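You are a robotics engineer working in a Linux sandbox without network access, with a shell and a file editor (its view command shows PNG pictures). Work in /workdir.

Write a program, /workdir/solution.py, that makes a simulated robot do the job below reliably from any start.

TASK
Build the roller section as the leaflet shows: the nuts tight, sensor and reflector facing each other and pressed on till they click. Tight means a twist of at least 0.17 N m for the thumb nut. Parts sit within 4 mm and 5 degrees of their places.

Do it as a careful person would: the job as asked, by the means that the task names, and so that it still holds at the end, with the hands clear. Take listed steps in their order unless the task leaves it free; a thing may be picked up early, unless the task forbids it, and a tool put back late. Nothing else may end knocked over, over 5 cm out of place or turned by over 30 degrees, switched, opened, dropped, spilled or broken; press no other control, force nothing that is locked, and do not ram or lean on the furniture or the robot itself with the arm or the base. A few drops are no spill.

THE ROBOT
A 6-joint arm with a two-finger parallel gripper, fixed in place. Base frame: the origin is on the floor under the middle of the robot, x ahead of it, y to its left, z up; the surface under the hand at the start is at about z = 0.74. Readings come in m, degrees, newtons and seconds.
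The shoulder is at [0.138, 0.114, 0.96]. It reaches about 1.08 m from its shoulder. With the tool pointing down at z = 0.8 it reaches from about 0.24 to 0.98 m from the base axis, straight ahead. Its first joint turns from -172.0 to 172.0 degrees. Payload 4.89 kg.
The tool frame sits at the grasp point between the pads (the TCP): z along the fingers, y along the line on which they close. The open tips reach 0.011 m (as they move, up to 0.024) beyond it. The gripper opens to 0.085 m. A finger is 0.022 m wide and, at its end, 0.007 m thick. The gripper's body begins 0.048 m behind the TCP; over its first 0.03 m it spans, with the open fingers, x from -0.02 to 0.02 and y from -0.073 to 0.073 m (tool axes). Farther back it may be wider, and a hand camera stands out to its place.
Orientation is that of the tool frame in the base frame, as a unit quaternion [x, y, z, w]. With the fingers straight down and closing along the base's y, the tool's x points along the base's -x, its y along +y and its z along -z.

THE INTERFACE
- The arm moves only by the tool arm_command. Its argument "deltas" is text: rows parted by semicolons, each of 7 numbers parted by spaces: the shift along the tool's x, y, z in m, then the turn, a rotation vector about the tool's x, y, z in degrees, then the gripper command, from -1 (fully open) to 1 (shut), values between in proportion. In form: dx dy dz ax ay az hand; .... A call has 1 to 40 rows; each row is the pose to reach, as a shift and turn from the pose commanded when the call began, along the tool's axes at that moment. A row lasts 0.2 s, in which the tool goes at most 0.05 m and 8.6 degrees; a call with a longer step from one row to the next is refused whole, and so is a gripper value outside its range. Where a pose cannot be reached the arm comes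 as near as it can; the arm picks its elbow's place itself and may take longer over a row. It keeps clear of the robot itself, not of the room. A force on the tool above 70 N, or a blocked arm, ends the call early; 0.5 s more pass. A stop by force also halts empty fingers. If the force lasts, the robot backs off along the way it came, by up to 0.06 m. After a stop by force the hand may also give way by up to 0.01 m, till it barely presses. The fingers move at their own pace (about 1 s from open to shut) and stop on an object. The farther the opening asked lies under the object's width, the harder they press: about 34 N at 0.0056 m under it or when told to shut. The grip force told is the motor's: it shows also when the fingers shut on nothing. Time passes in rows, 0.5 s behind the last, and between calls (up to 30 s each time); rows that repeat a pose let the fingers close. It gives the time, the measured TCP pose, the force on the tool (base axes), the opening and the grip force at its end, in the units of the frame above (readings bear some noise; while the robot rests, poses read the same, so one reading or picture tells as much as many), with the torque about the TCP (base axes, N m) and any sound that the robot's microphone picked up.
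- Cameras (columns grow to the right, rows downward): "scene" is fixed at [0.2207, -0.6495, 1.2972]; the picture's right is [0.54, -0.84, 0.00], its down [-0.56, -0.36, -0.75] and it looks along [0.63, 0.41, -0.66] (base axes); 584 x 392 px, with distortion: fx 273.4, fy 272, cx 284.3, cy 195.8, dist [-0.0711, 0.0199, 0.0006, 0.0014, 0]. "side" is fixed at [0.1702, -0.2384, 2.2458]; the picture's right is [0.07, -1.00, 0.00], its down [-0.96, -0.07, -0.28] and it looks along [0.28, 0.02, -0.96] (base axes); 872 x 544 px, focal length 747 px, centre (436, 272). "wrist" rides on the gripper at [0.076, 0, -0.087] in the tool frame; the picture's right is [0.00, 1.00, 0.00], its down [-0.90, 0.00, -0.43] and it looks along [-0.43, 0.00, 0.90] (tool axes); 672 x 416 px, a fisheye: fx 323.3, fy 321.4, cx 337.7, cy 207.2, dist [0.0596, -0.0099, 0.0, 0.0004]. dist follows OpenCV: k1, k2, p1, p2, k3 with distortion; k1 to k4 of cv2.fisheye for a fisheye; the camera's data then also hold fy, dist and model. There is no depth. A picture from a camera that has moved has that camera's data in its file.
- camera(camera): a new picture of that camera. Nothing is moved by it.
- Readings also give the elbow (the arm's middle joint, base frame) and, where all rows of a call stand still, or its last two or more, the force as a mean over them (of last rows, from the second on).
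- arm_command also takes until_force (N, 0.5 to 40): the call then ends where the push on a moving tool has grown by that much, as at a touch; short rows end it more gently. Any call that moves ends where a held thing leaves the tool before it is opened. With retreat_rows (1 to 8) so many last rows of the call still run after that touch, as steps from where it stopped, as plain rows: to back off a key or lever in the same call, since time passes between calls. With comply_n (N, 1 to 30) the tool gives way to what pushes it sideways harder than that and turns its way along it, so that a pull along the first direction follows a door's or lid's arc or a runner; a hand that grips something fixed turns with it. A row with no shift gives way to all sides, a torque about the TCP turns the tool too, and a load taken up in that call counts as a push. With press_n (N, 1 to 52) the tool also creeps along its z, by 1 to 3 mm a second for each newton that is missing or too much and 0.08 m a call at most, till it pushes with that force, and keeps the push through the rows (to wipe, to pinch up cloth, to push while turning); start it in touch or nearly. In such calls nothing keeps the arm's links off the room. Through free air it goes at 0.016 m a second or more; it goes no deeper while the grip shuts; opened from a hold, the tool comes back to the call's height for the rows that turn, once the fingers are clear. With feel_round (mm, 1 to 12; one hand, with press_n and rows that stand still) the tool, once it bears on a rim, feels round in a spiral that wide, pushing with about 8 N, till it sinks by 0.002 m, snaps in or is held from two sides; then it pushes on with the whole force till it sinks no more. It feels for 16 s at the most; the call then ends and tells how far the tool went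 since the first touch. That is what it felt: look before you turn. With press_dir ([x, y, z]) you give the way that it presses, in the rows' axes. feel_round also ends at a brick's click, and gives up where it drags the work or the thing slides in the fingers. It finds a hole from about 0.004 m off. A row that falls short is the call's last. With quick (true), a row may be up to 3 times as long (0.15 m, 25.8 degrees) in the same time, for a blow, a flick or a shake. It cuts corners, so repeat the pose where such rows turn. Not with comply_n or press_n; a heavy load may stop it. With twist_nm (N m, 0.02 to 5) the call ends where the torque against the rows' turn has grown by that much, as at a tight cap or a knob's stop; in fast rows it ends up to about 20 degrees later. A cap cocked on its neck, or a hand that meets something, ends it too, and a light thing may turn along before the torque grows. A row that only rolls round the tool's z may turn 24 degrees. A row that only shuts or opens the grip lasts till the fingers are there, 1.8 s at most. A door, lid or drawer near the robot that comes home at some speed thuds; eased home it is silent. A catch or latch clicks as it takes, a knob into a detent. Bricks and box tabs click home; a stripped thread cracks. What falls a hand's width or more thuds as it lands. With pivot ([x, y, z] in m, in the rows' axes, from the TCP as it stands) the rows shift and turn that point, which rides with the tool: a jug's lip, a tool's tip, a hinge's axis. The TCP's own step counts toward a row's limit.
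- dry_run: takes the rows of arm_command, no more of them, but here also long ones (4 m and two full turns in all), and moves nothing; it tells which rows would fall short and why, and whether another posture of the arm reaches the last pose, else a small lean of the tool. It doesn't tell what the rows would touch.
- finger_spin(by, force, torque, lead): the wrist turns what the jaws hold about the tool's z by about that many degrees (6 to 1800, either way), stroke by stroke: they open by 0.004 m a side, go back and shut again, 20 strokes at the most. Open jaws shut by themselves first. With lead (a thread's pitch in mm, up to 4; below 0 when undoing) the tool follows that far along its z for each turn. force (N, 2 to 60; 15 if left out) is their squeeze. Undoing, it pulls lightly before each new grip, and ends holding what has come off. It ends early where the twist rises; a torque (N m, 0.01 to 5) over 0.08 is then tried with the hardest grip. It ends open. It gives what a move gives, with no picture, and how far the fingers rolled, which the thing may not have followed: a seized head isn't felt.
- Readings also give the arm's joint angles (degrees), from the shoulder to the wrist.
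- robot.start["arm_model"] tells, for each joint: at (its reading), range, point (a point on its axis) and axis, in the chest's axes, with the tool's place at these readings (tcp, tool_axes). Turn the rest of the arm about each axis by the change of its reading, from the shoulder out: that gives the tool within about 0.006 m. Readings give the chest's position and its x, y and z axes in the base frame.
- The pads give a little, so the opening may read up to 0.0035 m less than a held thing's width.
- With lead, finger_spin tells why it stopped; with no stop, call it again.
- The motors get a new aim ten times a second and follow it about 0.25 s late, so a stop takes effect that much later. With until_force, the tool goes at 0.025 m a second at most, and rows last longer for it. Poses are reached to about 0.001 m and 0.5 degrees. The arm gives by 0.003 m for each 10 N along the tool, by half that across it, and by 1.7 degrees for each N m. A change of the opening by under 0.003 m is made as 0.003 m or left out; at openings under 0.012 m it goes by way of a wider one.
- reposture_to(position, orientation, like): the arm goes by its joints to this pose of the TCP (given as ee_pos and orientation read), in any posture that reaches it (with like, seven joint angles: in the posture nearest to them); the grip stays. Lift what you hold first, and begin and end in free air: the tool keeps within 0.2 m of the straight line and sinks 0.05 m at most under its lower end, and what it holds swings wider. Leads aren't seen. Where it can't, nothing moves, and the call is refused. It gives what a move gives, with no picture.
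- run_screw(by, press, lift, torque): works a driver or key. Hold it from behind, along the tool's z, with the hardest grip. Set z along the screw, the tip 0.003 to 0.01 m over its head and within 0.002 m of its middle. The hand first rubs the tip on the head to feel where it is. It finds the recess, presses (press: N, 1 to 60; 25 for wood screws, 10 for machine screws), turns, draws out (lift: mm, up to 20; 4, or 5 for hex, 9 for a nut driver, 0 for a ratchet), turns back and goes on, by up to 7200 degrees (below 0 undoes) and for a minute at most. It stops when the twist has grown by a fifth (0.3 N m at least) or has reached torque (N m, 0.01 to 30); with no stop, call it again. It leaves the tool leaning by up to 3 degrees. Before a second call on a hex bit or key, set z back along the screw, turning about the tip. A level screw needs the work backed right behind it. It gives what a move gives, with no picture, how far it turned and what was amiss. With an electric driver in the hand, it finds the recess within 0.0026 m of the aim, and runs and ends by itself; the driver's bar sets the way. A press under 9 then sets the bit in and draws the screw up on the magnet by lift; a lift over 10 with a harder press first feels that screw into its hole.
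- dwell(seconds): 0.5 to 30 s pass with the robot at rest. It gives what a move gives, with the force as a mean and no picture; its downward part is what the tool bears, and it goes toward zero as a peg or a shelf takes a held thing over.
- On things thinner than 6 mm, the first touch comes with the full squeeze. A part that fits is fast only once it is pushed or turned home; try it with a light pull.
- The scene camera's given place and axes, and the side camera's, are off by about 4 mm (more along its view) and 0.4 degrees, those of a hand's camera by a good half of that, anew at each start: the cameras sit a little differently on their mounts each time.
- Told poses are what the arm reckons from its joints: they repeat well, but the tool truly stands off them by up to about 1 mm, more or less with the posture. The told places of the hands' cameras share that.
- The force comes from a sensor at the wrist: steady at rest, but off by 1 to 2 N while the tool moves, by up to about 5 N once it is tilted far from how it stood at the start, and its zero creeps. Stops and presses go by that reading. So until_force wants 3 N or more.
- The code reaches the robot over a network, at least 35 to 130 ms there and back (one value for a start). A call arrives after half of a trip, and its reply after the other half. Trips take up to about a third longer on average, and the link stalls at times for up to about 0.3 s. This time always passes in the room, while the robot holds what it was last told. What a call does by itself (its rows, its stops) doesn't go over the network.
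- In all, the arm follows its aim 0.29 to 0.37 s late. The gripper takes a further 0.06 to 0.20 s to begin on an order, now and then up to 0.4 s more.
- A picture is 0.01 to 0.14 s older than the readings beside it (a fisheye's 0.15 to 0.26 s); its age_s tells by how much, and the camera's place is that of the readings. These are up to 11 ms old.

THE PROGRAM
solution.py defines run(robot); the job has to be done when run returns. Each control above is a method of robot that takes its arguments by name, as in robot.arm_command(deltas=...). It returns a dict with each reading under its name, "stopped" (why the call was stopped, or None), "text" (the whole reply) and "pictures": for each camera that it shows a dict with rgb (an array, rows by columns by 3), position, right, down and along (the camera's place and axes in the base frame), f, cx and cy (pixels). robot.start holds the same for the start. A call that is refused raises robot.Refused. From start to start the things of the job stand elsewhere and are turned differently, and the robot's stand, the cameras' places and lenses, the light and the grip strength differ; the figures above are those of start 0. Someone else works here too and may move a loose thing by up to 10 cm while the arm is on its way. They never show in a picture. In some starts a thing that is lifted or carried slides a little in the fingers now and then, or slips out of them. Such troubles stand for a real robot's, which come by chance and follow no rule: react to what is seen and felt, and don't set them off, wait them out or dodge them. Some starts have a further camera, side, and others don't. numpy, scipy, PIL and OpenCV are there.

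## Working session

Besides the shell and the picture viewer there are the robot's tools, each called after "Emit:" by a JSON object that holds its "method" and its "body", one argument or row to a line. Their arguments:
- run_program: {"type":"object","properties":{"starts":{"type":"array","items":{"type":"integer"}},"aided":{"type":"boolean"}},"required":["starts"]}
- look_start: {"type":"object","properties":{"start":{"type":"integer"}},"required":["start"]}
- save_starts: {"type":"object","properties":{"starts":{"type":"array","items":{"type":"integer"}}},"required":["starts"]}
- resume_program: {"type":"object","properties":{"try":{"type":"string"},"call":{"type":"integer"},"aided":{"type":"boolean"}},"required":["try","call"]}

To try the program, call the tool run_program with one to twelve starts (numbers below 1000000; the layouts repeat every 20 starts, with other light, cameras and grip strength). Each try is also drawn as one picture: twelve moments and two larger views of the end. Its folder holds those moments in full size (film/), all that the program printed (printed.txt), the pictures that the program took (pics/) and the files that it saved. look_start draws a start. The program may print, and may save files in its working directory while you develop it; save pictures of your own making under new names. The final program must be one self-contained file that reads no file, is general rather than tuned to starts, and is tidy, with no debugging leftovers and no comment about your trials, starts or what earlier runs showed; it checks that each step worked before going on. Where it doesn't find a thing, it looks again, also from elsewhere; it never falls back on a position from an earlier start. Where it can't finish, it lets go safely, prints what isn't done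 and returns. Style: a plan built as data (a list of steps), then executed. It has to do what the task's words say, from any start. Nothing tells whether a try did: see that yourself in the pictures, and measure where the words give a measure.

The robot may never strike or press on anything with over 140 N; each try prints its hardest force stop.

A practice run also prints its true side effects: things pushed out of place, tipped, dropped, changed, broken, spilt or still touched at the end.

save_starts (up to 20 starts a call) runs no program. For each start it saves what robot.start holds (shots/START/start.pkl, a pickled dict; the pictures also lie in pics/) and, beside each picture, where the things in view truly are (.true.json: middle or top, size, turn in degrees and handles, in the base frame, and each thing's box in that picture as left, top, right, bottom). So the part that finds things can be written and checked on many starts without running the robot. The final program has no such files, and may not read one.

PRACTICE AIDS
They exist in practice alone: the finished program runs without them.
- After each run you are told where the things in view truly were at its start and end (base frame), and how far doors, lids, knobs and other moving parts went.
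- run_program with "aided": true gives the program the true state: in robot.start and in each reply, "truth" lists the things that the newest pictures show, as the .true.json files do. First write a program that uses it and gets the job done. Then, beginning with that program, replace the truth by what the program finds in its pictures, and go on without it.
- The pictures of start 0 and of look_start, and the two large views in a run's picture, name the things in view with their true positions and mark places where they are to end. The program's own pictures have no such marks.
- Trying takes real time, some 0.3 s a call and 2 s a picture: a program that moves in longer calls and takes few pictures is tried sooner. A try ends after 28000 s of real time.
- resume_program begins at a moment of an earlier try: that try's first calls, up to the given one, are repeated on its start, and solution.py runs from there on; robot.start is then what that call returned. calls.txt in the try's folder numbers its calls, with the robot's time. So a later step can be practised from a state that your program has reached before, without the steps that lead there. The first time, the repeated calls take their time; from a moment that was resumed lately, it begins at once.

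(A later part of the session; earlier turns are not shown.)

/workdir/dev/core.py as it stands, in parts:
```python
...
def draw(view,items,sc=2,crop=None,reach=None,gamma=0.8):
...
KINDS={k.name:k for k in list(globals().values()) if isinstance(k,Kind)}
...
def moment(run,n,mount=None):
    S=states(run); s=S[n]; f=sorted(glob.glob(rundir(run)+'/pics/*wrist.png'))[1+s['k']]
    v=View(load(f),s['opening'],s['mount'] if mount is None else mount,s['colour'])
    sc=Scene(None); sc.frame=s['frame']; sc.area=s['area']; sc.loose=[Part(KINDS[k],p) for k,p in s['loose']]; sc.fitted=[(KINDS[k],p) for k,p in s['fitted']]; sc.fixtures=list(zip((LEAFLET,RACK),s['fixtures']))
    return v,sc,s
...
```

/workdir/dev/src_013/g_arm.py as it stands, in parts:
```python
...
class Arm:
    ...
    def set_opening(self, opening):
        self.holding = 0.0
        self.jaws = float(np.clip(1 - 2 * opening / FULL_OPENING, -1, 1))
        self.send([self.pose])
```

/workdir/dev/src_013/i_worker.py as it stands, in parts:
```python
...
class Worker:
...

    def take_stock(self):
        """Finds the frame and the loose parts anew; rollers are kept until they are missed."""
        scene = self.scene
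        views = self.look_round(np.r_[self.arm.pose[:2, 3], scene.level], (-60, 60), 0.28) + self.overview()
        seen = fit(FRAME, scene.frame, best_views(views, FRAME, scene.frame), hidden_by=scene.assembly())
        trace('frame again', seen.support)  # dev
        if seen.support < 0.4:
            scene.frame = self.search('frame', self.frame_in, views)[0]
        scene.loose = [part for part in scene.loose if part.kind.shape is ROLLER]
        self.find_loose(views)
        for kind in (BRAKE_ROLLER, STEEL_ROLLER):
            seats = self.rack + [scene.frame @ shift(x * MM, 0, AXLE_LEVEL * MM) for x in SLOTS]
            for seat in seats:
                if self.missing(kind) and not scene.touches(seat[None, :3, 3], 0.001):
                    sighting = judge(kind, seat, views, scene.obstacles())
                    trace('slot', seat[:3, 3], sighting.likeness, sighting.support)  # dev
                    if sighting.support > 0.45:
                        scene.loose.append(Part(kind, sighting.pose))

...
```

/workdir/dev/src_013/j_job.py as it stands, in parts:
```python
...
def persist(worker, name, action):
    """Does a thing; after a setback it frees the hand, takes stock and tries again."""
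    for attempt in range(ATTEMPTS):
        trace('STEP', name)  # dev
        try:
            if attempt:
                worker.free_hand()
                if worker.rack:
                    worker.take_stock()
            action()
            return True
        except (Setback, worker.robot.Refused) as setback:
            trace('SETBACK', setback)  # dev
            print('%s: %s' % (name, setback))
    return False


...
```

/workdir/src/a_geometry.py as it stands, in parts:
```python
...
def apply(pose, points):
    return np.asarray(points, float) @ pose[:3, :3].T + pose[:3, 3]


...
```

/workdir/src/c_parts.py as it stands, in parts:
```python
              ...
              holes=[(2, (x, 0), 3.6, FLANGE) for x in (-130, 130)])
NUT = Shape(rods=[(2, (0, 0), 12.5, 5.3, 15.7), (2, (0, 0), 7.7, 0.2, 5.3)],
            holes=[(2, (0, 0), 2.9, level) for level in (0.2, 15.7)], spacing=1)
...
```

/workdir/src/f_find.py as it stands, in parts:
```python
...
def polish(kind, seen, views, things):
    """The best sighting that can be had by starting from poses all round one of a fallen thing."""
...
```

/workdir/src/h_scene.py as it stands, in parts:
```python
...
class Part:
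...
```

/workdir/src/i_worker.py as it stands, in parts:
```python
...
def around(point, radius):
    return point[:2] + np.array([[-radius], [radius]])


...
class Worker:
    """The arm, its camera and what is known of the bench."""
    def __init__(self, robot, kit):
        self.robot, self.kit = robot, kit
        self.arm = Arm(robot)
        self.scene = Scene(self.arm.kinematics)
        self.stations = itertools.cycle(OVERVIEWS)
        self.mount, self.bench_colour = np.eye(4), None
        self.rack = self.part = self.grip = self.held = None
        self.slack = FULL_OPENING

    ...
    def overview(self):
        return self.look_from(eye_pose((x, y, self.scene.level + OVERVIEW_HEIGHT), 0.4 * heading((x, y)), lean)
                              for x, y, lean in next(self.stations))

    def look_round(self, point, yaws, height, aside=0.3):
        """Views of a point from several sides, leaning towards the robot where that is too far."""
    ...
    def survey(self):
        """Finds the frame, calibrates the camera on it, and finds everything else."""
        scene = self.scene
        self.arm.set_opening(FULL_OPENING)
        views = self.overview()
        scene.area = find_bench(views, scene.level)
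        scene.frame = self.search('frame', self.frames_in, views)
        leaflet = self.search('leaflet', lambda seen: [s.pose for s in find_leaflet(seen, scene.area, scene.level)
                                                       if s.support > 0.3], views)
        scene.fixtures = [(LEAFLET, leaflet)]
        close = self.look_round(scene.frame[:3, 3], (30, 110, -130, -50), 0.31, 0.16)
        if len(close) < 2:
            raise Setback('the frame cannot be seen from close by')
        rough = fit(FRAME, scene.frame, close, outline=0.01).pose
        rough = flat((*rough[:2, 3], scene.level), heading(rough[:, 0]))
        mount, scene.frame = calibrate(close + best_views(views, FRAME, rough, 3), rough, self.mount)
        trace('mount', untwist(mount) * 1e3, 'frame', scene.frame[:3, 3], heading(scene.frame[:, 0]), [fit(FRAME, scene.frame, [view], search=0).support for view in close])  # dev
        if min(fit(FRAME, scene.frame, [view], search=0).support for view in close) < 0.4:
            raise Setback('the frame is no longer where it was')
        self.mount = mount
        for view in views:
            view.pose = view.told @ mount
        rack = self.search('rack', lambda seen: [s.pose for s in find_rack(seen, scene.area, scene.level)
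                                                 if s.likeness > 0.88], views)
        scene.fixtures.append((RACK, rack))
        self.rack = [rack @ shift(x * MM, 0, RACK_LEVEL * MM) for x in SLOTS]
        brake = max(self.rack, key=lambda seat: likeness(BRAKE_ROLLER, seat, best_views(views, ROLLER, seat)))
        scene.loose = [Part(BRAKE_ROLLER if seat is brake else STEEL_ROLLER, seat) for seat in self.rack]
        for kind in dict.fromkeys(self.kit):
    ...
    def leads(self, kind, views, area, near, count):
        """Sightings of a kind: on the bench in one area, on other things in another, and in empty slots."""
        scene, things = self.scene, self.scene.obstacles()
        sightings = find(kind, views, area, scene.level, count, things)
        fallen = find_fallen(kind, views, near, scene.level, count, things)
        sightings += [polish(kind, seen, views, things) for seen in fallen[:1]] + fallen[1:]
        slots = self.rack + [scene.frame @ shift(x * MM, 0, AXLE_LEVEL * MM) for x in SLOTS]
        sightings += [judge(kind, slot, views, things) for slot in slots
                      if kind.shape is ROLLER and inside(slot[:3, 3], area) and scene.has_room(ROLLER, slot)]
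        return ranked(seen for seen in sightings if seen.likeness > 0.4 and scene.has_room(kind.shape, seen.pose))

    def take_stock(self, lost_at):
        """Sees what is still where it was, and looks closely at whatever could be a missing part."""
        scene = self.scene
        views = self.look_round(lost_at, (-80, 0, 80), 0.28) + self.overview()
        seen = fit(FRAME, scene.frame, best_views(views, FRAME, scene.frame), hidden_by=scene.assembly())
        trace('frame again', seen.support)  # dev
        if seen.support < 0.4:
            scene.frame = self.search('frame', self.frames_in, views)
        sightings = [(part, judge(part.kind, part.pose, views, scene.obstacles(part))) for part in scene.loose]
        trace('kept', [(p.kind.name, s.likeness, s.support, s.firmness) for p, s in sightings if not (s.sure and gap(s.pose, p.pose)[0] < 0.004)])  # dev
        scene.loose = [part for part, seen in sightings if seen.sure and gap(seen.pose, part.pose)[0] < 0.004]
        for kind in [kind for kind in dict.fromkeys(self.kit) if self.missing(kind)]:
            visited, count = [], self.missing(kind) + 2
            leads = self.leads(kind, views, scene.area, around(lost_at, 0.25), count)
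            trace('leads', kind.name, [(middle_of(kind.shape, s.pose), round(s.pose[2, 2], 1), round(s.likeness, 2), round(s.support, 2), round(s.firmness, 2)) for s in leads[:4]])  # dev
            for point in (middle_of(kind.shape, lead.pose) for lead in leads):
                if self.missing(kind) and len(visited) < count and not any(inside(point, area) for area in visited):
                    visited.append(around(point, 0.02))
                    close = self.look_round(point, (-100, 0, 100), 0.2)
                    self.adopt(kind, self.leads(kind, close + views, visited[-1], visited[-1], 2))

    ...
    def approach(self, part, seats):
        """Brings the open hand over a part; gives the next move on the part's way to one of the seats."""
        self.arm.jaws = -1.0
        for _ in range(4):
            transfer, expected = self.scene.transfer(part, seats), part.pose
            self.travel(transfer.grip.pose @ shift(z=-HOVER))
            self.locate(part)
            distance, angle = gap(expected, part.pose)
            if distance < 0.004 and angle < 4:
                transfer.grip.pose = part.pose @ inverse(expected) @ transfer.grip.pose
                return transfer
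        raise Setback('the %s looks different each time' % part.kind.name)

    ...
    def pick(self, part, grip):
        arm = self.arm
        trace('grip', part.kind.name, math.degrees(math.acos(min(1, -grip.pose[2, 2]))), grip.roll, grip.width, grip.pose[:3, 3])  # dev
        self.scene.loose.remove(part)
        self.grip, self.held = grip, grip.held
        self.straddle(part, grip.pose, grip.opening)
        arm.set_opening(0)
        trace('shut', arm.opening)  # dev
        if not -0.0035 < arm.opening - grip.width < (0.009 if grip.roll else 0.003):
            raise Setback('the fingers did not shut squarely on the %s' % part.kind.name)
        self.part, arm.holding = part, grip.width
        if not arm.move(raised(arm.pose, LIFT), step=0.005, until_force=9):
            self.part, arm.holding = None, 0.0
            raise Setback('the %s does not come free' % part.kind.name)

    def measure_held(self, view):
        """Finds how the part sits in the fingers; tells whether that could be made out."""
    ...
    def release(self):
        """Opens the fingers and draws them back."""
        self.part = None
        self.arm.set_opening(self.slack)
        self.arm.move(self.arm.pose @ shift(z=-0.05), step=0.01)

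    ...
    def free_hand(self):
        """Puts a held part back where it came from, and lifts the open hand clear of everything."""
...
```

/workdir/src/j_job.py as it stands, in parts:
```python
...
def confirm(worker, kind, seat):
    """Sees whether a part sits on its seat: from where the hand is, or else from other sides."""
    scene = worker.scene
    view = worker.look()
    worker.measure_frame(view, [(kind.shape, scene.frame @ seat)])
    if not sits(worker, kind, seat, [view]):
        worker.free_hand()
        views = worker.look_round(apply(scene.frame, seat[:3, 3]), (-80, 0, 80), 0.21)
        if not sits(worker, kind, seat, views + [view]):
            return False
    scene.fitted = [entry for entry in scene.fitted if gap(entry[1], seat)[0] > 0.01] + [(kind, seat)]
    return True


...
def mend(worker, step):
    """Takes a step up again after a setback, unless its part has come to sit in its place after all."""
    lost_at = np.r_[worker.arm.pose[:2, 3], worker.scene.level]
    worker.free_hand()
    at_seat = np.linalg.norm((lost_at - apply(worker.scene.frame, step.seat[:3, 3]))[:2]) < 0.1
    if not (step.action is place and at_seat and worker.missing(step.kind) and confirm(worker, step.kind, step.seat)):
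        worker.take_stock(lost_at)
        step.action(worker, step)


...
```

View /workdir/v/a.png

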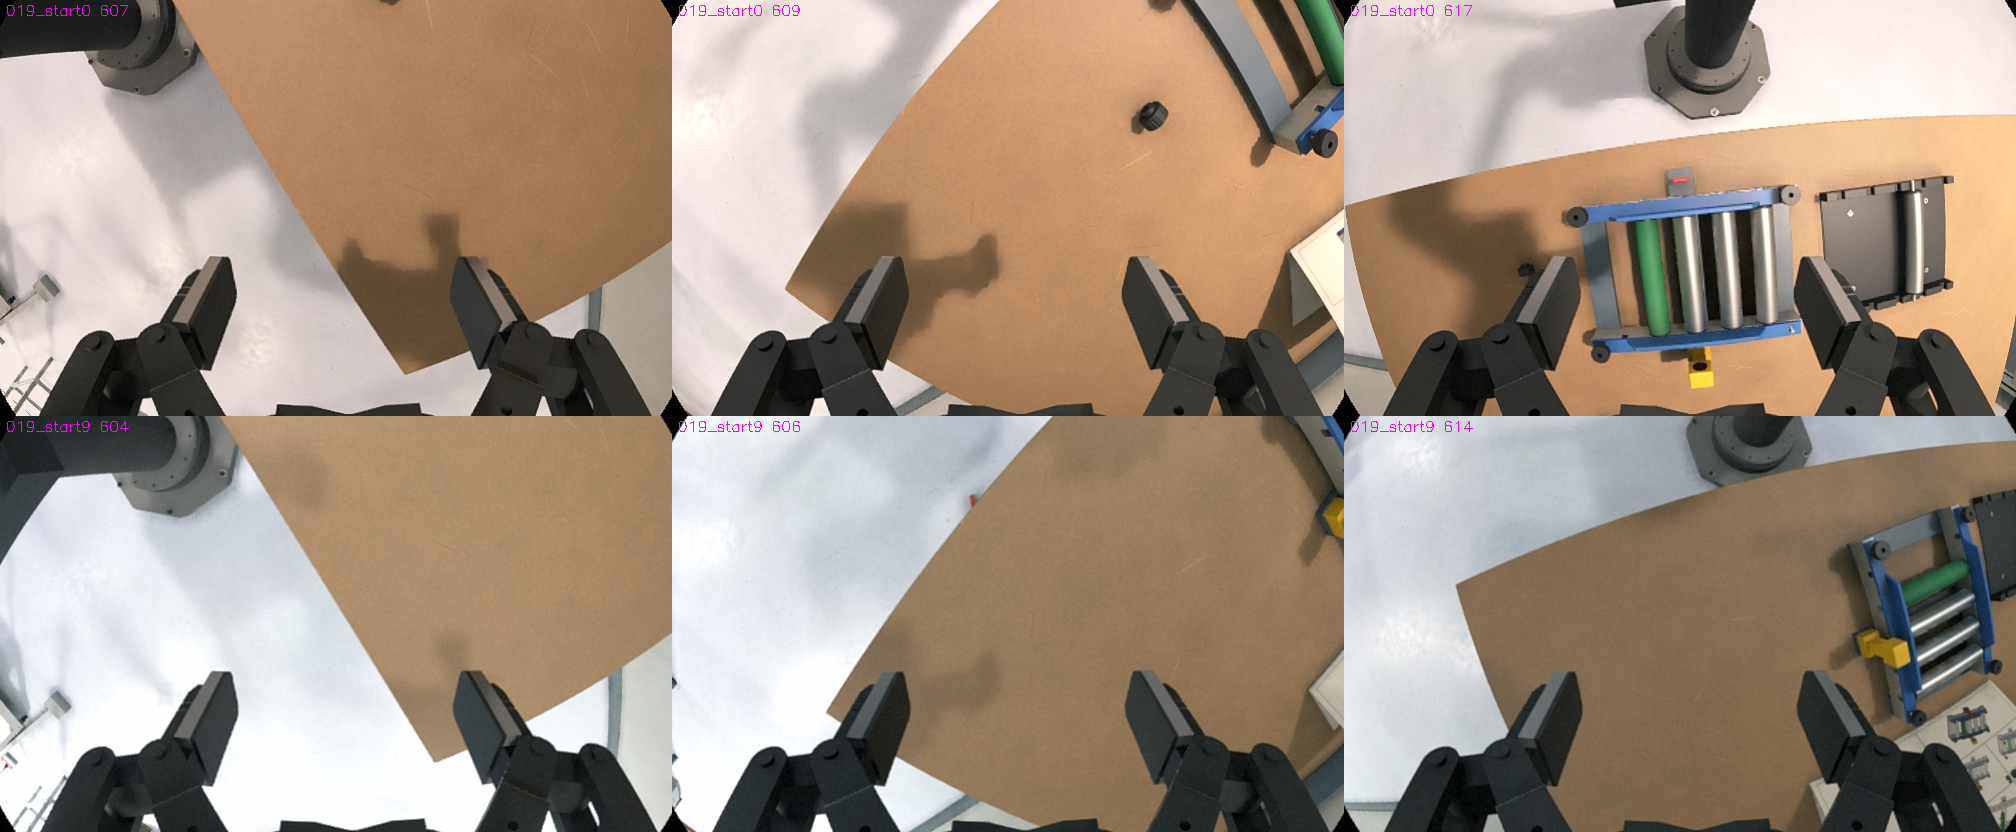

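```bash
cd /workdir && export OMP_NUM_THREADS=1 && cat dev/t_held.py | head -30; python3 - <<'E'
import re
def sub(f,a,b):
    s=open(f).read(); assert s.count(a)==1,(f,a,s.count(a)); open(f,'w').write(s.replace(a,b))
sub('src/c_parts.py',"(2, (0, 0), 12.5, 5.3, 15.7), (2, (0, 0), 7.7, 0.2, 5.3)","(2, (0, 0), 12.5, 5.1, 15.7), (2, (0, 0), 7.5, 0.2, 5.1)")
f='src/i_worker.py'
sub(f,"self.rack = self.part = self.grip = self.held = None","self.rack = self.part = self.grip = self.held = self.site = None")
sub(f,"def take_stock(self, lost_at):","def take_stock(self):")
sub(f,"""        scene = self.scene
        views = self.look_round(lost_at, (-80, 0, 80), 0.28) + self.overview()""","""        scene = self.scene
        views = self.look_round(np.r_[self.site[:2], scene.level], (-100, 0, 100), 0.28) + self.overview()""")
sub(f,"around(lost_at, 0.25), count)","around(self.site, 0.25), count)")
sub(f,"sightings += [polish(kind, seen, views, things) for seen in fallen[:1]] + fallen[1:]","sightings += [polish(kind, seen, views, things) for seen in fallen[:3]]")
sub(f,"""        self.arm.jaws = -1.0
        for _ in range(4):""","""        self.arm.jaws, self.site = -1.0, part.middle
        for _ in range(4):""")
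sub(f,"""        self.part = None
        self.arm.set_opening(self.slack)""","""        self.part, self.site = None, self.arm.pose[:3, 3]
        self.arm.set_opening(self.slack)""")
sub(f,"""        arm = self.arm
        if arm.holding and arm.move""","""        arm = self.arm
        if self.part:
            self.site = arm.pose[:3, 3]
        if arm.holding and arm.move""")
sub(f,"""        self.mount = mount
        for view in views:""","""        self.mount, self.site = mount, scene.frame[:3, 3]
        for view in views:""")
f='src/j_job.py'
sub(f,"""    lost_at = np.r_[worker.arm.pose[:2, 3], worker.scene.level]
    worker.free_hand()
    at_seat = np.linalg.norm((lost_at - apply(worker.scene.frame, step.seat[:3, 3]))[:2]) < 0.1""","""    worker.free_hand()
    at_seat = np.linalg.norm((worker.site - apply(worker.scene.frame, step.seat[:3, 3]))[:2]) < 0.1""")
sub(f,"worker.take_stock(lost_at)","worker.take_stock()")
E
```

```text
from core import *
for n in (32,50,78,93,106,130,148):
    v,sc,s=moment('010',n); k=KINDS[s['part']]
    for spread in (IN_FINGERS,(0.004,0.001,0.004,0.003,0.1,0.002),(0.004,0.001,0.004,0.01,0.1,0.01),(0.004,0.001,0.002,0.01,0.01,0.01)):
      for search in (0,0.002):
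        r=fit(k.shape,s['tool']@s['held'],[v],spread,s['tool'],search=search)
        print(n,k.name,spread,search,untwist(inverse(s['tool'])@r.pose@inverse(s['held']))*1e3,round(r.support,2),r.count)
```

```bash
cd /workdir/dev && export OMP_NUM_THREADS=1 && cat > t_mh.py <<'E'
from core import *
from types import SimpleNamespace as NS
ims=[]
for a in sys.argv[1:]:
    run,n=a.split(':'); v,sc,s=moment(run,int(n))
    w=Worker.__new__(Worker); w.scene=sc; w.arm=NS(pose=s['tool'],opening=s['opening']); w.part=Part(KINDS[s['part']],s['origin']); w.held=s['held']
    i0=draw(v,[(w.part.kind.shape,s['tool']@w.held)],sc=3,crop=(250,170,430,350),gamma=.55)
    w.measure_held(v)
    ims.append(np.vstack([i0,draw(v,[(w.part.kind.shape,s['tool']@w.held)],sc=3,crop=(250,170,430,350),gamma=.55)]))
cv2.imwrite('/workdir/v/a.png',np.hstack(ims))
E
python3 t_mh.py 019_start0:497 019_start0:417 019_start0:517
```

```text
held thumb nut [-0.0314 -0.4177 -0.0704  0.161   0.0045 -0.0929] 0.5706815840190741 0.5398194666510062 [-0.0314 -0.4177 -0.0704  0.161   0.0045 -0.0929] 0.5706815840190741 0.5398194666510062 
held thumb nut [ 0.4173  0.4664  0.0707  0.1128 -0.9244 -0.    ] 0.4344442092165687 0.3495074407831744 [-2.0418  0.7152  4.2521 -0.1679  0.824   0.    ] 0.6175382129276838 0.4516590036998898 SLID
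held thumb nut [-0.5812  0.7589  0.1765 -0.0157  1.6378 -0.    ] 0.700846846053986 0.6632480268610703 [-0.5812  0.7589  0.1765 -0.0157  1.6378 -0.    ] 0.700846846053986 0.6632480268610703 
```

View /workdir/v/a.png

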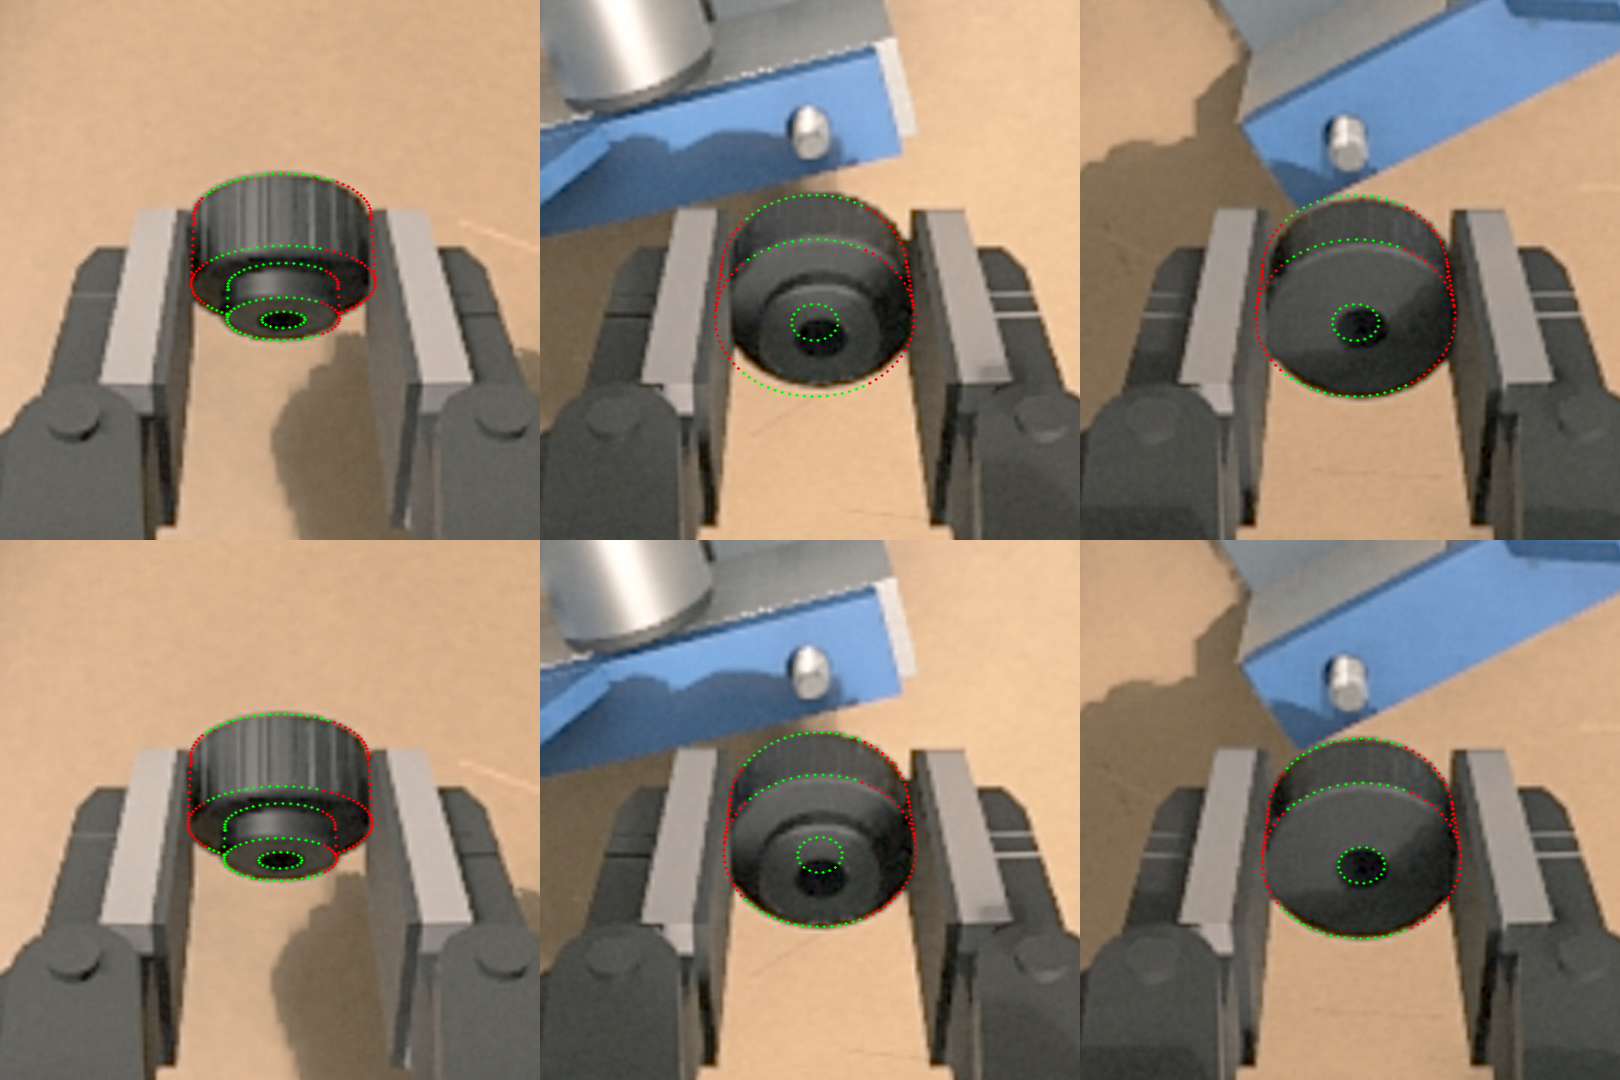

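```bash
cd /workdir && dev/mk dev/drop.py
```

```text
(no output)
```

Emit:
{"method": "run_program", "body": {
  "starts": [0,2,9,13],
  "aided": true
}}

```text
start 0: the program ran to its end; ended at 2036 s after 802 calls; force stops 0; side effects: none; picture: runs/020_start0/film.png
truly, at the start (base frame, m): roller frame middle [0.565, -0.156, 0.77], turned -92.0 degrees; steel roller middle [0.58, 0.264, 0.764], turned -90.0 degrees; steel roller middle [0.58, 0.114, 0.764], turned -90.0 degrees; steel roller middle [0.58, 0.066, 0.764], turned -90.0 degrees; brake roller middle [0.58, 0.214, 0.764], turned -90.0 degrees; steel roller middle [0.58, 0.164, 0.764], turned -90.0 degrees; side guide middle [0.577, -0.389, 0.755], turned 174.0 degrees; side guide middle [0.707, -0.493, 0.755], turned 171.0 degrees; thumb nut middle [0.567, -0.562, 0.748], turned -151.0 degrees; thumb nut middle [0.502, -0.625, 0.748], turned 27.0 degrees; thumb nut middle [0.776, -0.244, 0.748], turned -84.0 degrees; thumb nut middle [0.675, -0.616, 0.748], turned 6.0 degrees; beam sensor middle [0.833, -0.613, 0.754], turned 148.0 degrees; reflector middle [0.467, -0.505, 0.751], turned -134.0 degrees
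truly, at the end (base frame, m): roller frame middle [0.564, -0.156, 0.77], turned -92.0 degrees; steel roller middle [0.561, -0.256, 0.779], turned -92.0 degrees; steel roller middle [0.567, -0.056, 0.779], turned -91.0 degrees; steel roller middle [0.565, -0.157, 0.779], turned -92.0 degrees; brake roller middle [0.563, -0.206, 0.779], turned 88.0 degrees; steel roller middle [0.566, -0.106, 0.779], turned -91.0 degrees; side guide middle [0.657, -0.159, 0.802], turned -92.0 degrees; side guide middle [0.471, -0.153, 0.802], turned 88.0 degrees; thumb nut middle [0.56, -0.406, 0.748], turned 84.0 degrees; thumb nut middle [0.653, -0.289, 0.807], turned 14.0 degrees; thumb nut middle [0.475, -0.023, 0.807], turned -127.0 degrees; thumb nut middle [0.661, -0.029, 0.807], turned -5.0 degrees; beam sensor middle [0.688, -0.159, 0.797], turned -92.0 degrees; reflector middle [0.44, -0.152, 0.798], turned -92.0 degrees
brake roller: DROPPED brake roller
brake roller: the brake roller has been moved
steel roller 1: DROPPED steel roller
steel roller 1: DROPPED steel roller
steel roller 1: the steel roller has been moved
side guide 2: DROPPED side guide
thumb nut 2: DROPPED thumb nut
thumb nut 2: the fingers did not shut squarely on the thumb nut
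thumb nut 2: the fingers did not shut squarely on the thumb nut
thumb nut 2: the fingers did not shut squarely on the thumb nut
thumb nut 2: the fingers did not shut squarely on the thumb nut
GAVE UP thumb nut 2
sensor: DROPPED sensor
reflector: DROPPED reflector
The roller section is built.

start 2: the program ran to its end; ended at 2374 s after 871 calls; force stops 0; side effects: none; picture: runs/020_start2/film.png
truly, at the start (base frame, m): roller frame middle [0.712, -0.041, 0.77], turned -180.0 degrees; steel roller middle [0.68, 0.364, 0.764], turned -90.0 degrees; steel roller middle [0.68, 0.214, 0.764], turned -90.0 degrees; steel roller middle [0.68, 0.166, 0.764], turned -90.0 degrees; brake roller middle [0.68, 0.314, 0.764], turned -90.0 degrees; steel roller middle [0.68, 0.264, 0.764], turned -90.0 degrees; side guide middle [0.734, -0.215, 0.755], turned -2.0 degrees; side guide middle [0.771, -0.287, 0.755], turned 2.0 degrees; thumb nut middle [0.705, -0.522, 0.748], turned 41.0 degrees; thumb nut middle [0.609, -0.33, 0.748], turned 1.0 degrees; thumb nut middle [0.704, -0.402, 0.748], turned 130.0 degrees; thumb nut middle [0.856, -0.564, 0.748], turned -67.0 degrees; beam sensor middle [0.834, -0.436, 0.754], turned 103.0 degrees; reflector middle [0.623, -0.489, 0.751], turned 87.0 degrees
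truly, at the end (base frame, m): roller frame middle [0.711, -0.041, 0.77], turned -180.0 degrees; steel roller middle [0.612, -0.041, 0.779], turned 180.0 degrees; steel roller middle [0.812, -0.041, 0.779], turned -180.0 degrees; steel roller middle [0.761, -0.041, 0.779], turned 0.0 degrees; brake roller middle [0.662, -0.042, 0.779], turned -180.0 degrees; steel roller middle [0.712, -0.041, 0.779], turned 180.0 degrees; side guide middle [0.712, -0.134, 0.802], turned -180.0 degrees; side guide middle [0.711, 0.052, 0.802], turned 0.0 degrees; thumb nut middle [0.842, -0.134, 0.807], turned 32.0 degrees; thumb nut middle [0.628, -0.288, 0.748], turned -38.0 degrees; thumb nut middle [0.581, 0.052, 0.807], turned 120.0 degrees; thumb nut middle [0.741, -0.475, 0.748], turned -63.0 degrees; beam sensor middle [0.712, -0.165, 0.797], turned -180.0 degrees; reflector middle [0.711, 0.083, 0.798], turned 180.0 degrees; leaflet middle [1.048, 0.023, 0.873], turned -83.0 degrees
steel roller 1: DROPPED steel roller
steel roller 1: DROPPED steel roller
steel roller 3: the hand cannot get at the steel roller
side guide 2: the side guide has been moved
side guide 2: DROPPED side guide
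thumb nut 1: DROPPED thumb nut
thumb nut 1: the fingers did not shut squarely on the thumb nut
thumb nut 1: the fingers did not shut squarely on the thumb nut
thumb nut 1: the fingers did not shut squarely on the thumb nut
thumb nut 1: the fingers did not shut squarely on the thumb nut
GAVE UP thumb nut 1
thumb nut 4: DROPPED thumb nut
thumb nut 4: the fingers did not shut squarely on the thumb nut
thumb nut 4: the fingers did not shut squarely on the thumb nut
thumb nut 4: the fingers did not shut squarely on the thumb nut
thumb nut 4: the fingers did not shut squarely on the thumb nut
GAVE UP thumb nut 4
sensor: DROPPED sensor
reflector: DROPPED reflector
The roller section is built.

start 9: the program ran to its end; ended at 2299 s after 906 calls; force stops 0; side effects: rs mirror on the floor; picture: runs/020_start9/film.png
truly, at the start (base frame, m): roller frame middle [0.596, -0.039, 0.77], turned -175.0 degrees; steel roller middle [0.53, 0.364, 0.764], turned -90.0 degrees; steel roller middle [0.53, 0.214, 0.764], turned -90.0 degrees; steel roller middle [0.53, 0.166, 0.764], turned -90.0 degrees; brake roller middle [0.53, 0.314, 0.764], turned -90.0 degrees; steel roller middle [0.53, 0.264, 0.764], turned -90.0 degrees; side guide middle [0.544, -0.252, 0.755], turned 0.0 degrees; side guide middle [0.527, -0.303, 0.755], turned 2.0 degrees; thumb nut middle [0.498, -0.472, 0.748], turned -25.0 degrees; thumb nut middle [0.368, -0.155, 0.748], turned 156.0 degrees; thumb nut middle [0.395, -0.543, 0.748], turned 116.0 degrees; thumb nut middle [0.434, -0.417, 0.748], turned -33.0 degrees; beam sensor middle [0.534, -0.401, 0.754], turned 107.0 degrees; reflector middle [0.346, -0.418, 0.751], turned -40.0 degrees
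truly, at the end (base frame, m): roller frame middle [0.594, -0.039, 0.77], turned -175.0 degrees; steel roller middle [0.495, -0.048, 0.779], turned -175.0 degrees; steel roller middle [0.694, -0.03, 0.779], turned 5.0 degrees; steel roller middle [0.645, -0.035, 0.779], turned -175.0 degrees; brake roller middle [0.545, -0.043, 0.779], turned -175.0 degrees; steel roller middle [0.595, -0.04, 0.779], turned -175.0 degrees; side guide middle [0.602, -0.132, 0.802], turned -175.0 degrees; side guide middle [0.538, -0.268, 0.75], turned 4.0 degrees; thumb nut middle [0.551, -0.465, 0.748], turned -175.0 degrees; thumb nut middle [0.716, 0.065, 0.807], turned 86.0 degrees; thumb nut middle [0.473, -0.143, 0.807], turned 114.0 degrees; thumb nut middle [0.457, 0.042, 0.807], turned -38.0 degrees; beam sensor middle [0.605, -0.162, 0.797], turned -175.0 degrees; reflector middle [-0.192, -0.968, 0.011], turned 149.0 degrees; leaflet middle [0.898, -0.077, 0.873], turned -84.0 degrees
brake roller: DROPPED brake roller
steel roller 1: DROPPED steel roller
steel roller 1: DROPPED steel roller
steel roller 1: the part slipped out of the fingers
side guide 2: DROPPED side guide
side guide 2: the hand cannot get at the side guide
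side guide 2: the hand cannot get at the side guide
side guide 2: the hand cannot get at the side guide
side guide 2: the hand cannot get at the side guide
GAVE UP side guide 2
thumb nut 1: DROPPED thumb nut
thumb nut 1: the thumb nut has been moved
thumb nut 3: DROPPED thumb nut
thumb nut 3: the fingers did not shut squarely on the thumb nut
thumb nut 3: the fingers did not shut squarely on the thumb nut
thumb nut 3: the fingers did not shut squarely on the thumb nut
thumb nut 3: the fingers did not shut squarely on the thumb nut
GAVE UP thumb nut 3
sensor: DROPPED sensor
reflector: DROPPED reflector
reflector: there is no reflector in sight
reflector: there is no reflector in sight
reflector: there is no reflector in sight
reflector: there is no reflector in sight
GAVE UP reflector
The roller section is built.

start 13: the program ran to its end; ended at 2514 s after 1016 calls; force stops 0; side effects: none; picture: runs/020_start13/film.png
truly, at the start (base frame, m): roller frame middle [0.676, -0.093, 0.77], turned -80.0 degrees; steel roller middle [0.68, 0.314, 0.764], turned -90.0 degrees; steel roller middle [0.68, 0.164, 0.764], turned -90.0 degrees; steel roller middle [0.68, 0.116, 0.764], turned -90.0 degrees; brake roller middle [0.68, 0.264, 0.764], turned -90.0 degrees; steel roller middle [0.68, 0.214, 0.764], turned -90.0 degrees; side guide middle [0.643, -0.305, 0.755], turned -6.0 degrees; side guide middle [0.717, -0.392, 0.755], turned -3.0 degrees; thumb nut middle [0.657, -0.458, 0.748], turned -170.0 degrees; thumb nut middle [0.897, -0.508, 0.748], turned 30.0 degrees; thumb nut middle [0.846, -0.598, 0.748], turned 151.0 degrees; thumb nut middle [0.638, -0.552, 0.748], turned -117.0 degrees; beam sensor middle [0.573, -0.594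, 0.754], turned -12.0 degrees; reflector middle [0.776, -0.494, 0.751], turned 15.0 degrees
truly, at the end (base frame, m): roller frame middle [0.674, -0.093, 0.77], turned -81.0 degrees; steel roller middle [0.68, 0.314, 0.764], turned -90.0 degrees; steel roller middle [0.68, 0.164, 0.764], turned -90.0 degrees; steel roller middle [0.679, 0.106, 0.772], turned -90.0 degrees; brake roller middle [0.683, -0.142, 0.779], turned -81.0 degrees; steel roller middle [0.68, 0.214, 0.764], turned -90.0 degrees; side guide middle [0.767, -0.078, 0.802], turned -81.0 degrees; side guide middle [0.582, -0.107, 0.802], turned 98.0 degrees; thumb nut middle [0.562, 0.022, 0.807], turned -167.0 degrees; thumb nut middle [0.838, -0.273, 0.748], turned -110.0 degrees; thumb nut middle [0.786, -0.207, 0.807], turned 95.0 degrees; thumb nut middle [0.602, -0.235, 0.807], turned -148.0 degrees; beam sensor middle [0.797, -0.074, 0.797], turned -81.0 degrees; reflector middle [0.552, -0.112, 0.798], turned -81.0 degrees
steel roller 1: DROPPED steel roller
steel roller 1: the hand cannot get at the steel roller
steel roller 1: the hand cannot get at the steel roller
steel roller 1: the hand cannot get at the steel roller
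steel roller 1: the hand cannot get at the steel roller
GAVE UP steel roller 1
steel roller 2: the hand cannot get at the steel roller
steel roller 2: the hand cannot get at the steel roller
steel roller 2: the hand cannot get at the steel roller
steel roller 2: the hand cannot get at the steel roller
steel roller 2: the hand cannot get at the steel roller
GAVE UP steel roller 2
steel roller 3: the hand cannot get at the steel roller
steel roller 3: the hand cannot get at the steel roller
steel roller 3: the hand cannot get at the steel roller
steel roller 3: the hand cannot get at the steel roller
steel roller 3: the hand cannot get at the steel roller
GAVE UP steel roller 3
steel roller 4: the hand cannot get at the steel roller
steel roller 4: the hand cannot get at the steel roller
steel roller 4: the hand cannot get at the steel roller
steel roller 4: the hand cannot get at the steel roller
steel roller 4: the hand cannot get at the steel roller
GAVE UP steel roller 4
side guide 1: DROPPED side guide
thumb nut 3: DROPPED thumb nut
thumb nut 3: DROPPED thumb nut
thumb nut 3: the fingers did not shut squarely on the thumb nut
thumb nut 3: the fingers did not shut squarely on the thumb nut
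thumb nut 3: the fingers did not shut squarely on the thumb nut
GAVE UP thumb nut 3
sensor: DROPPED sensor
reflector: DROPPED reflector
reflector: the reflector is no longer where it was
The roller section is built.
```

```bash
cd /workdir && grep -n "DROPPED thumb" runs/020_start0/trace.txt | head; awk '/DROPPED thumb/{f=1} f' runs/020_start0/trace.txt | cut -c1-230 | head -40
```

```text
226:448 DROPPED thumb nut [0.5107 -0.3985 0.8057] 0
227:448 SETBACK DROPPED thumb nut
448 DROPPED thumb nut [0.5107 -0.3985 0.8057] 0
448 SETBACK DROPPED thumb nut
448 STEP thumb nut 2
468 frame again 0.623
468 kept ()
468 leads thumb nut (([0.5535 -0.4318 0.7479] -1 0.99 0.72 0.71) ([0.5544 -0.4316 0.7525] 0 0.88 0.34 0.31))
474 sightings thumb nut (([0.5536 -0.4315 0.748] -1 0.99 0.71 0.69) ([0.555 -0.4306 0.7525] -0 0.82 0.33 0.3))
476 judged thumb nut [0.1332 -0.2065 0.0139] 0.978 0.671 0.668
476 grip thumb nut 53 0 0.025 [0.5471 -0.4564 0.7652]
488    >  {'until_force': 8} t 1242.8 [0.5473, -0.4564, 0.7658] F (-1.5 0.6 0.8) T (-0.13 -0.15 -0.2) o 0.0401 ()
489 between thumb nut [0.0861 -0.2229 0.0427] 0.0009 0.908 0.593 0.533
490 shut 0
490 SETBACK the fingers did not shut squarely on the thumb nut
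490 STEP thumb nut 2
510 frame again 0.698
510 kept ()
510 leads thumb nut (([0.5552 -0.4254 0.7479] -1 0.98 0.72 0.69) ([0.5567 -0.4245 0.7525] 0 0.82 0.36 0.33))
516 sightings thumb nut (([0.5553 -0.4254 0.7481] -1 0.99 0.69 0.65) ([0.5568 -0.4245 0.7525] -0 0.82 0.31 0.27))
518 judged thumb nut [0.432 -0.3305 0.0201] 0.974 0.679 0.678
518 grip thumb nut 53 0 0.025 [0.5491 -0.4503 0.7652]
522    >  {'until_force': 8} t 1350.9 [0.5492, -0.4508, 0.7656] F (-1.2 1.2 0.7) T (-0.17 -0.11 -0.21) o 0.0396 ()
523 between thumb nut [-0.0274 -0.0913 0.0422] 0.00107 0.91 0.616 0.564
524 shut 0
524 SETBACK the fingers did not shut squarely on the thumb nut
524 STEP thumb nut 2
544 frame again 0.652
544 kept ()
544 leads thumb nut (([0.5568 -0.4195 0.748] -1 0.99 0.7 0.67) ([0.5007 -0.6225 0.7609] 1 0.82 0.49 0.5) ([0.6364 -0.1844 0.7838] 0 0.85 0.42 0.36) ([0.5558 -0.4195 0.7525] -0 0.8 0.34 0.29))
550 sightings thumb nut (([0.5571 -0.4194 0.748] -1 0.99 0.74 0.71) ([0.5554 -0.4186 0.7525] -0 0.82 0.25 0.24))
552 judged thumb nut [0.2149 -0.2608 0.0239] 0.958 0.639 0.625
552 grip thumb nut 53 0 0.025 [0.5573 -0.4452 0.7652]
555    >  {'until_force': 8} t 1457.9 [0.5584, -0.445, 0.7653] F (-2.2 -0.5 0.3) T (0.01 -0.22 -0.29) o 0.0401 ()
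556 between thumb nut [-0.0404 0.1973 0.0094] 0.000787 0.879 0.541 0.507
557 shut 0
557 SETBACK the fingers did not shut squarely on the thumb nut
557 STEP thumb nut 2
577 frame again 0.682
577 kept ()
577 leads thumb nut (([0.5584 -0.4125 0.7479] -1 0.99 0.7 0.68) ([0.5598 -0.4115 0.7525] -0 0.84 0.37 0.34))
583 sightings thumb nut (([0.5585 -0.4125 0.748] -1 0.99 0.71 0.68) ([0.5574 -0.4121 0.7525] -0 0.8 0.32 0.33))
```

```bash
cd /workdir && awk '/DROPPED steel/{f=1} f' runs/020_start13/trace.txt | cut -c1-330 | head -12; awk '/DROPPED side/{f=1} f' runs/020_start9/trace.txt | cut -c1-330 | head -12;  grep -B8 -A3 "DROPPED reflector \[" runs/020_start9/trace.txt | cut -c1-230
```

```text
 47 DROPPED steel roller [0.6676 0.0507 0.8574] 0
 47 SETBACK DROPPED steel roller
 47 STEP steel roller 1
 50 frame [0.0207 -0.3783 0.0904 0.6301 -0.34 -0.1847] 0.723 0.705
 50 seated steel roller [-1.12 -0.87 1.44 1.55 -0 -0.23] 0.0867 0.409 0.332
 58 seated steel roller [2.68 -0.91 -0.63 7.73 -0 -1.35] 0.241 0.188 0.179
 76 frame again 0.72
 76 kept ((steel roller 0.953 0.427 0.429))
 76 leads steel roller (([0.679 0.1067 0.7722] 1 0.95 0.63 0.58) ([0.6789 0.1067 0.7722] 0.9 0.95 0.62 0.57) ([0.6795 0.2161 0.7624] 1 0.95 0.52 0.5) ([0.6792 0.2152 0.7645] 1 0.95 0.43 0.43))
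 82 sightings steel roller (([0.6792 0.1069 0.7718] 0.9 0.95 0.68 0.49) ([0.6792 0.1069 0.7718] 1 0.95 0.68 0.48) ([0.6792 0.1069 0.7718] 1 0.95 0.67 0.48))
 88 sightings steel roller (([0.6798 0.215 0.7641] 0.9 0.95 0.58 0.49) ([0.6798 0.215 0.764] 1 0.95 0.58 0.49))
 88 SETBACK the hand cannot get at the steel roller
349 DROPPED side guide [0.4959 -0.2329 0.8536] 0
349 SETBACK DROPPED side guide
349 STEP side guide 2
369 frame again 0.699
369 kept ()
369 leads side guide (([0.5385 -0.2683 0.7501] 0 1 0.8 0.78) ([0.6036 -0.1386 0.8111] 0.9 0.98 0.51 0.37) ([0.6017 -0.1347 0.8236] 1 0.93 0.47 0.47) ([0.5344 -0.2628 0.7548] 1 0.82 0.26 0.21))
375 sightings side guide (([0.5384 -0.2683 0.7507] -0 1 0.74 0.74) ([0.5361 -0.264 0.7546] 1 0.73 0.26 0.16))
375 SETBACK the hand cannot get at the side guide
375 STEP side guide 2
395 frame again 0.718
395 kept ()
395 SETBACK the hand cannot get at the side guide
812 STEP reflector
814 judged reflector [0.2017 0.6448 -0.0663] 0.993 0.668 0.611
814 grip reflector 60 0 0.0395 [0.3142 -0.4552 0.7627]
817    >  {'until_force': 8} t 2106.5 [0.3145, -0.4557, 0.762] F (-0.3 0.4 -1.6) T (0.2 -0.08 -0.03) o 0.0548 ()
818 between reflector [-0.013 -0.0357 -0.0562] 0.027 0.996 0.728 0.7
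819 shut 0.04
820    >  {'until_force': 9} t 2111.6 [0.3146, -0.4545, 0.8024] F (-0.5 0.7 -2.4) T (0.2 -0.12 -0.1) o 0.04 ()
821    >  {} t 2113.2 [0.3268, -0.4498, 0.8444] F (-0.9 0.3 -1.6) T (0.18 -0.15 -0.08) o 0.0519 (heard: thud, thud)
822 DROPPED reflector [0.3268 -0.4498 0.8444] 0
822 SETBACK DROPPED reflector
822 STEP reflector
842 frame again 0.762
```

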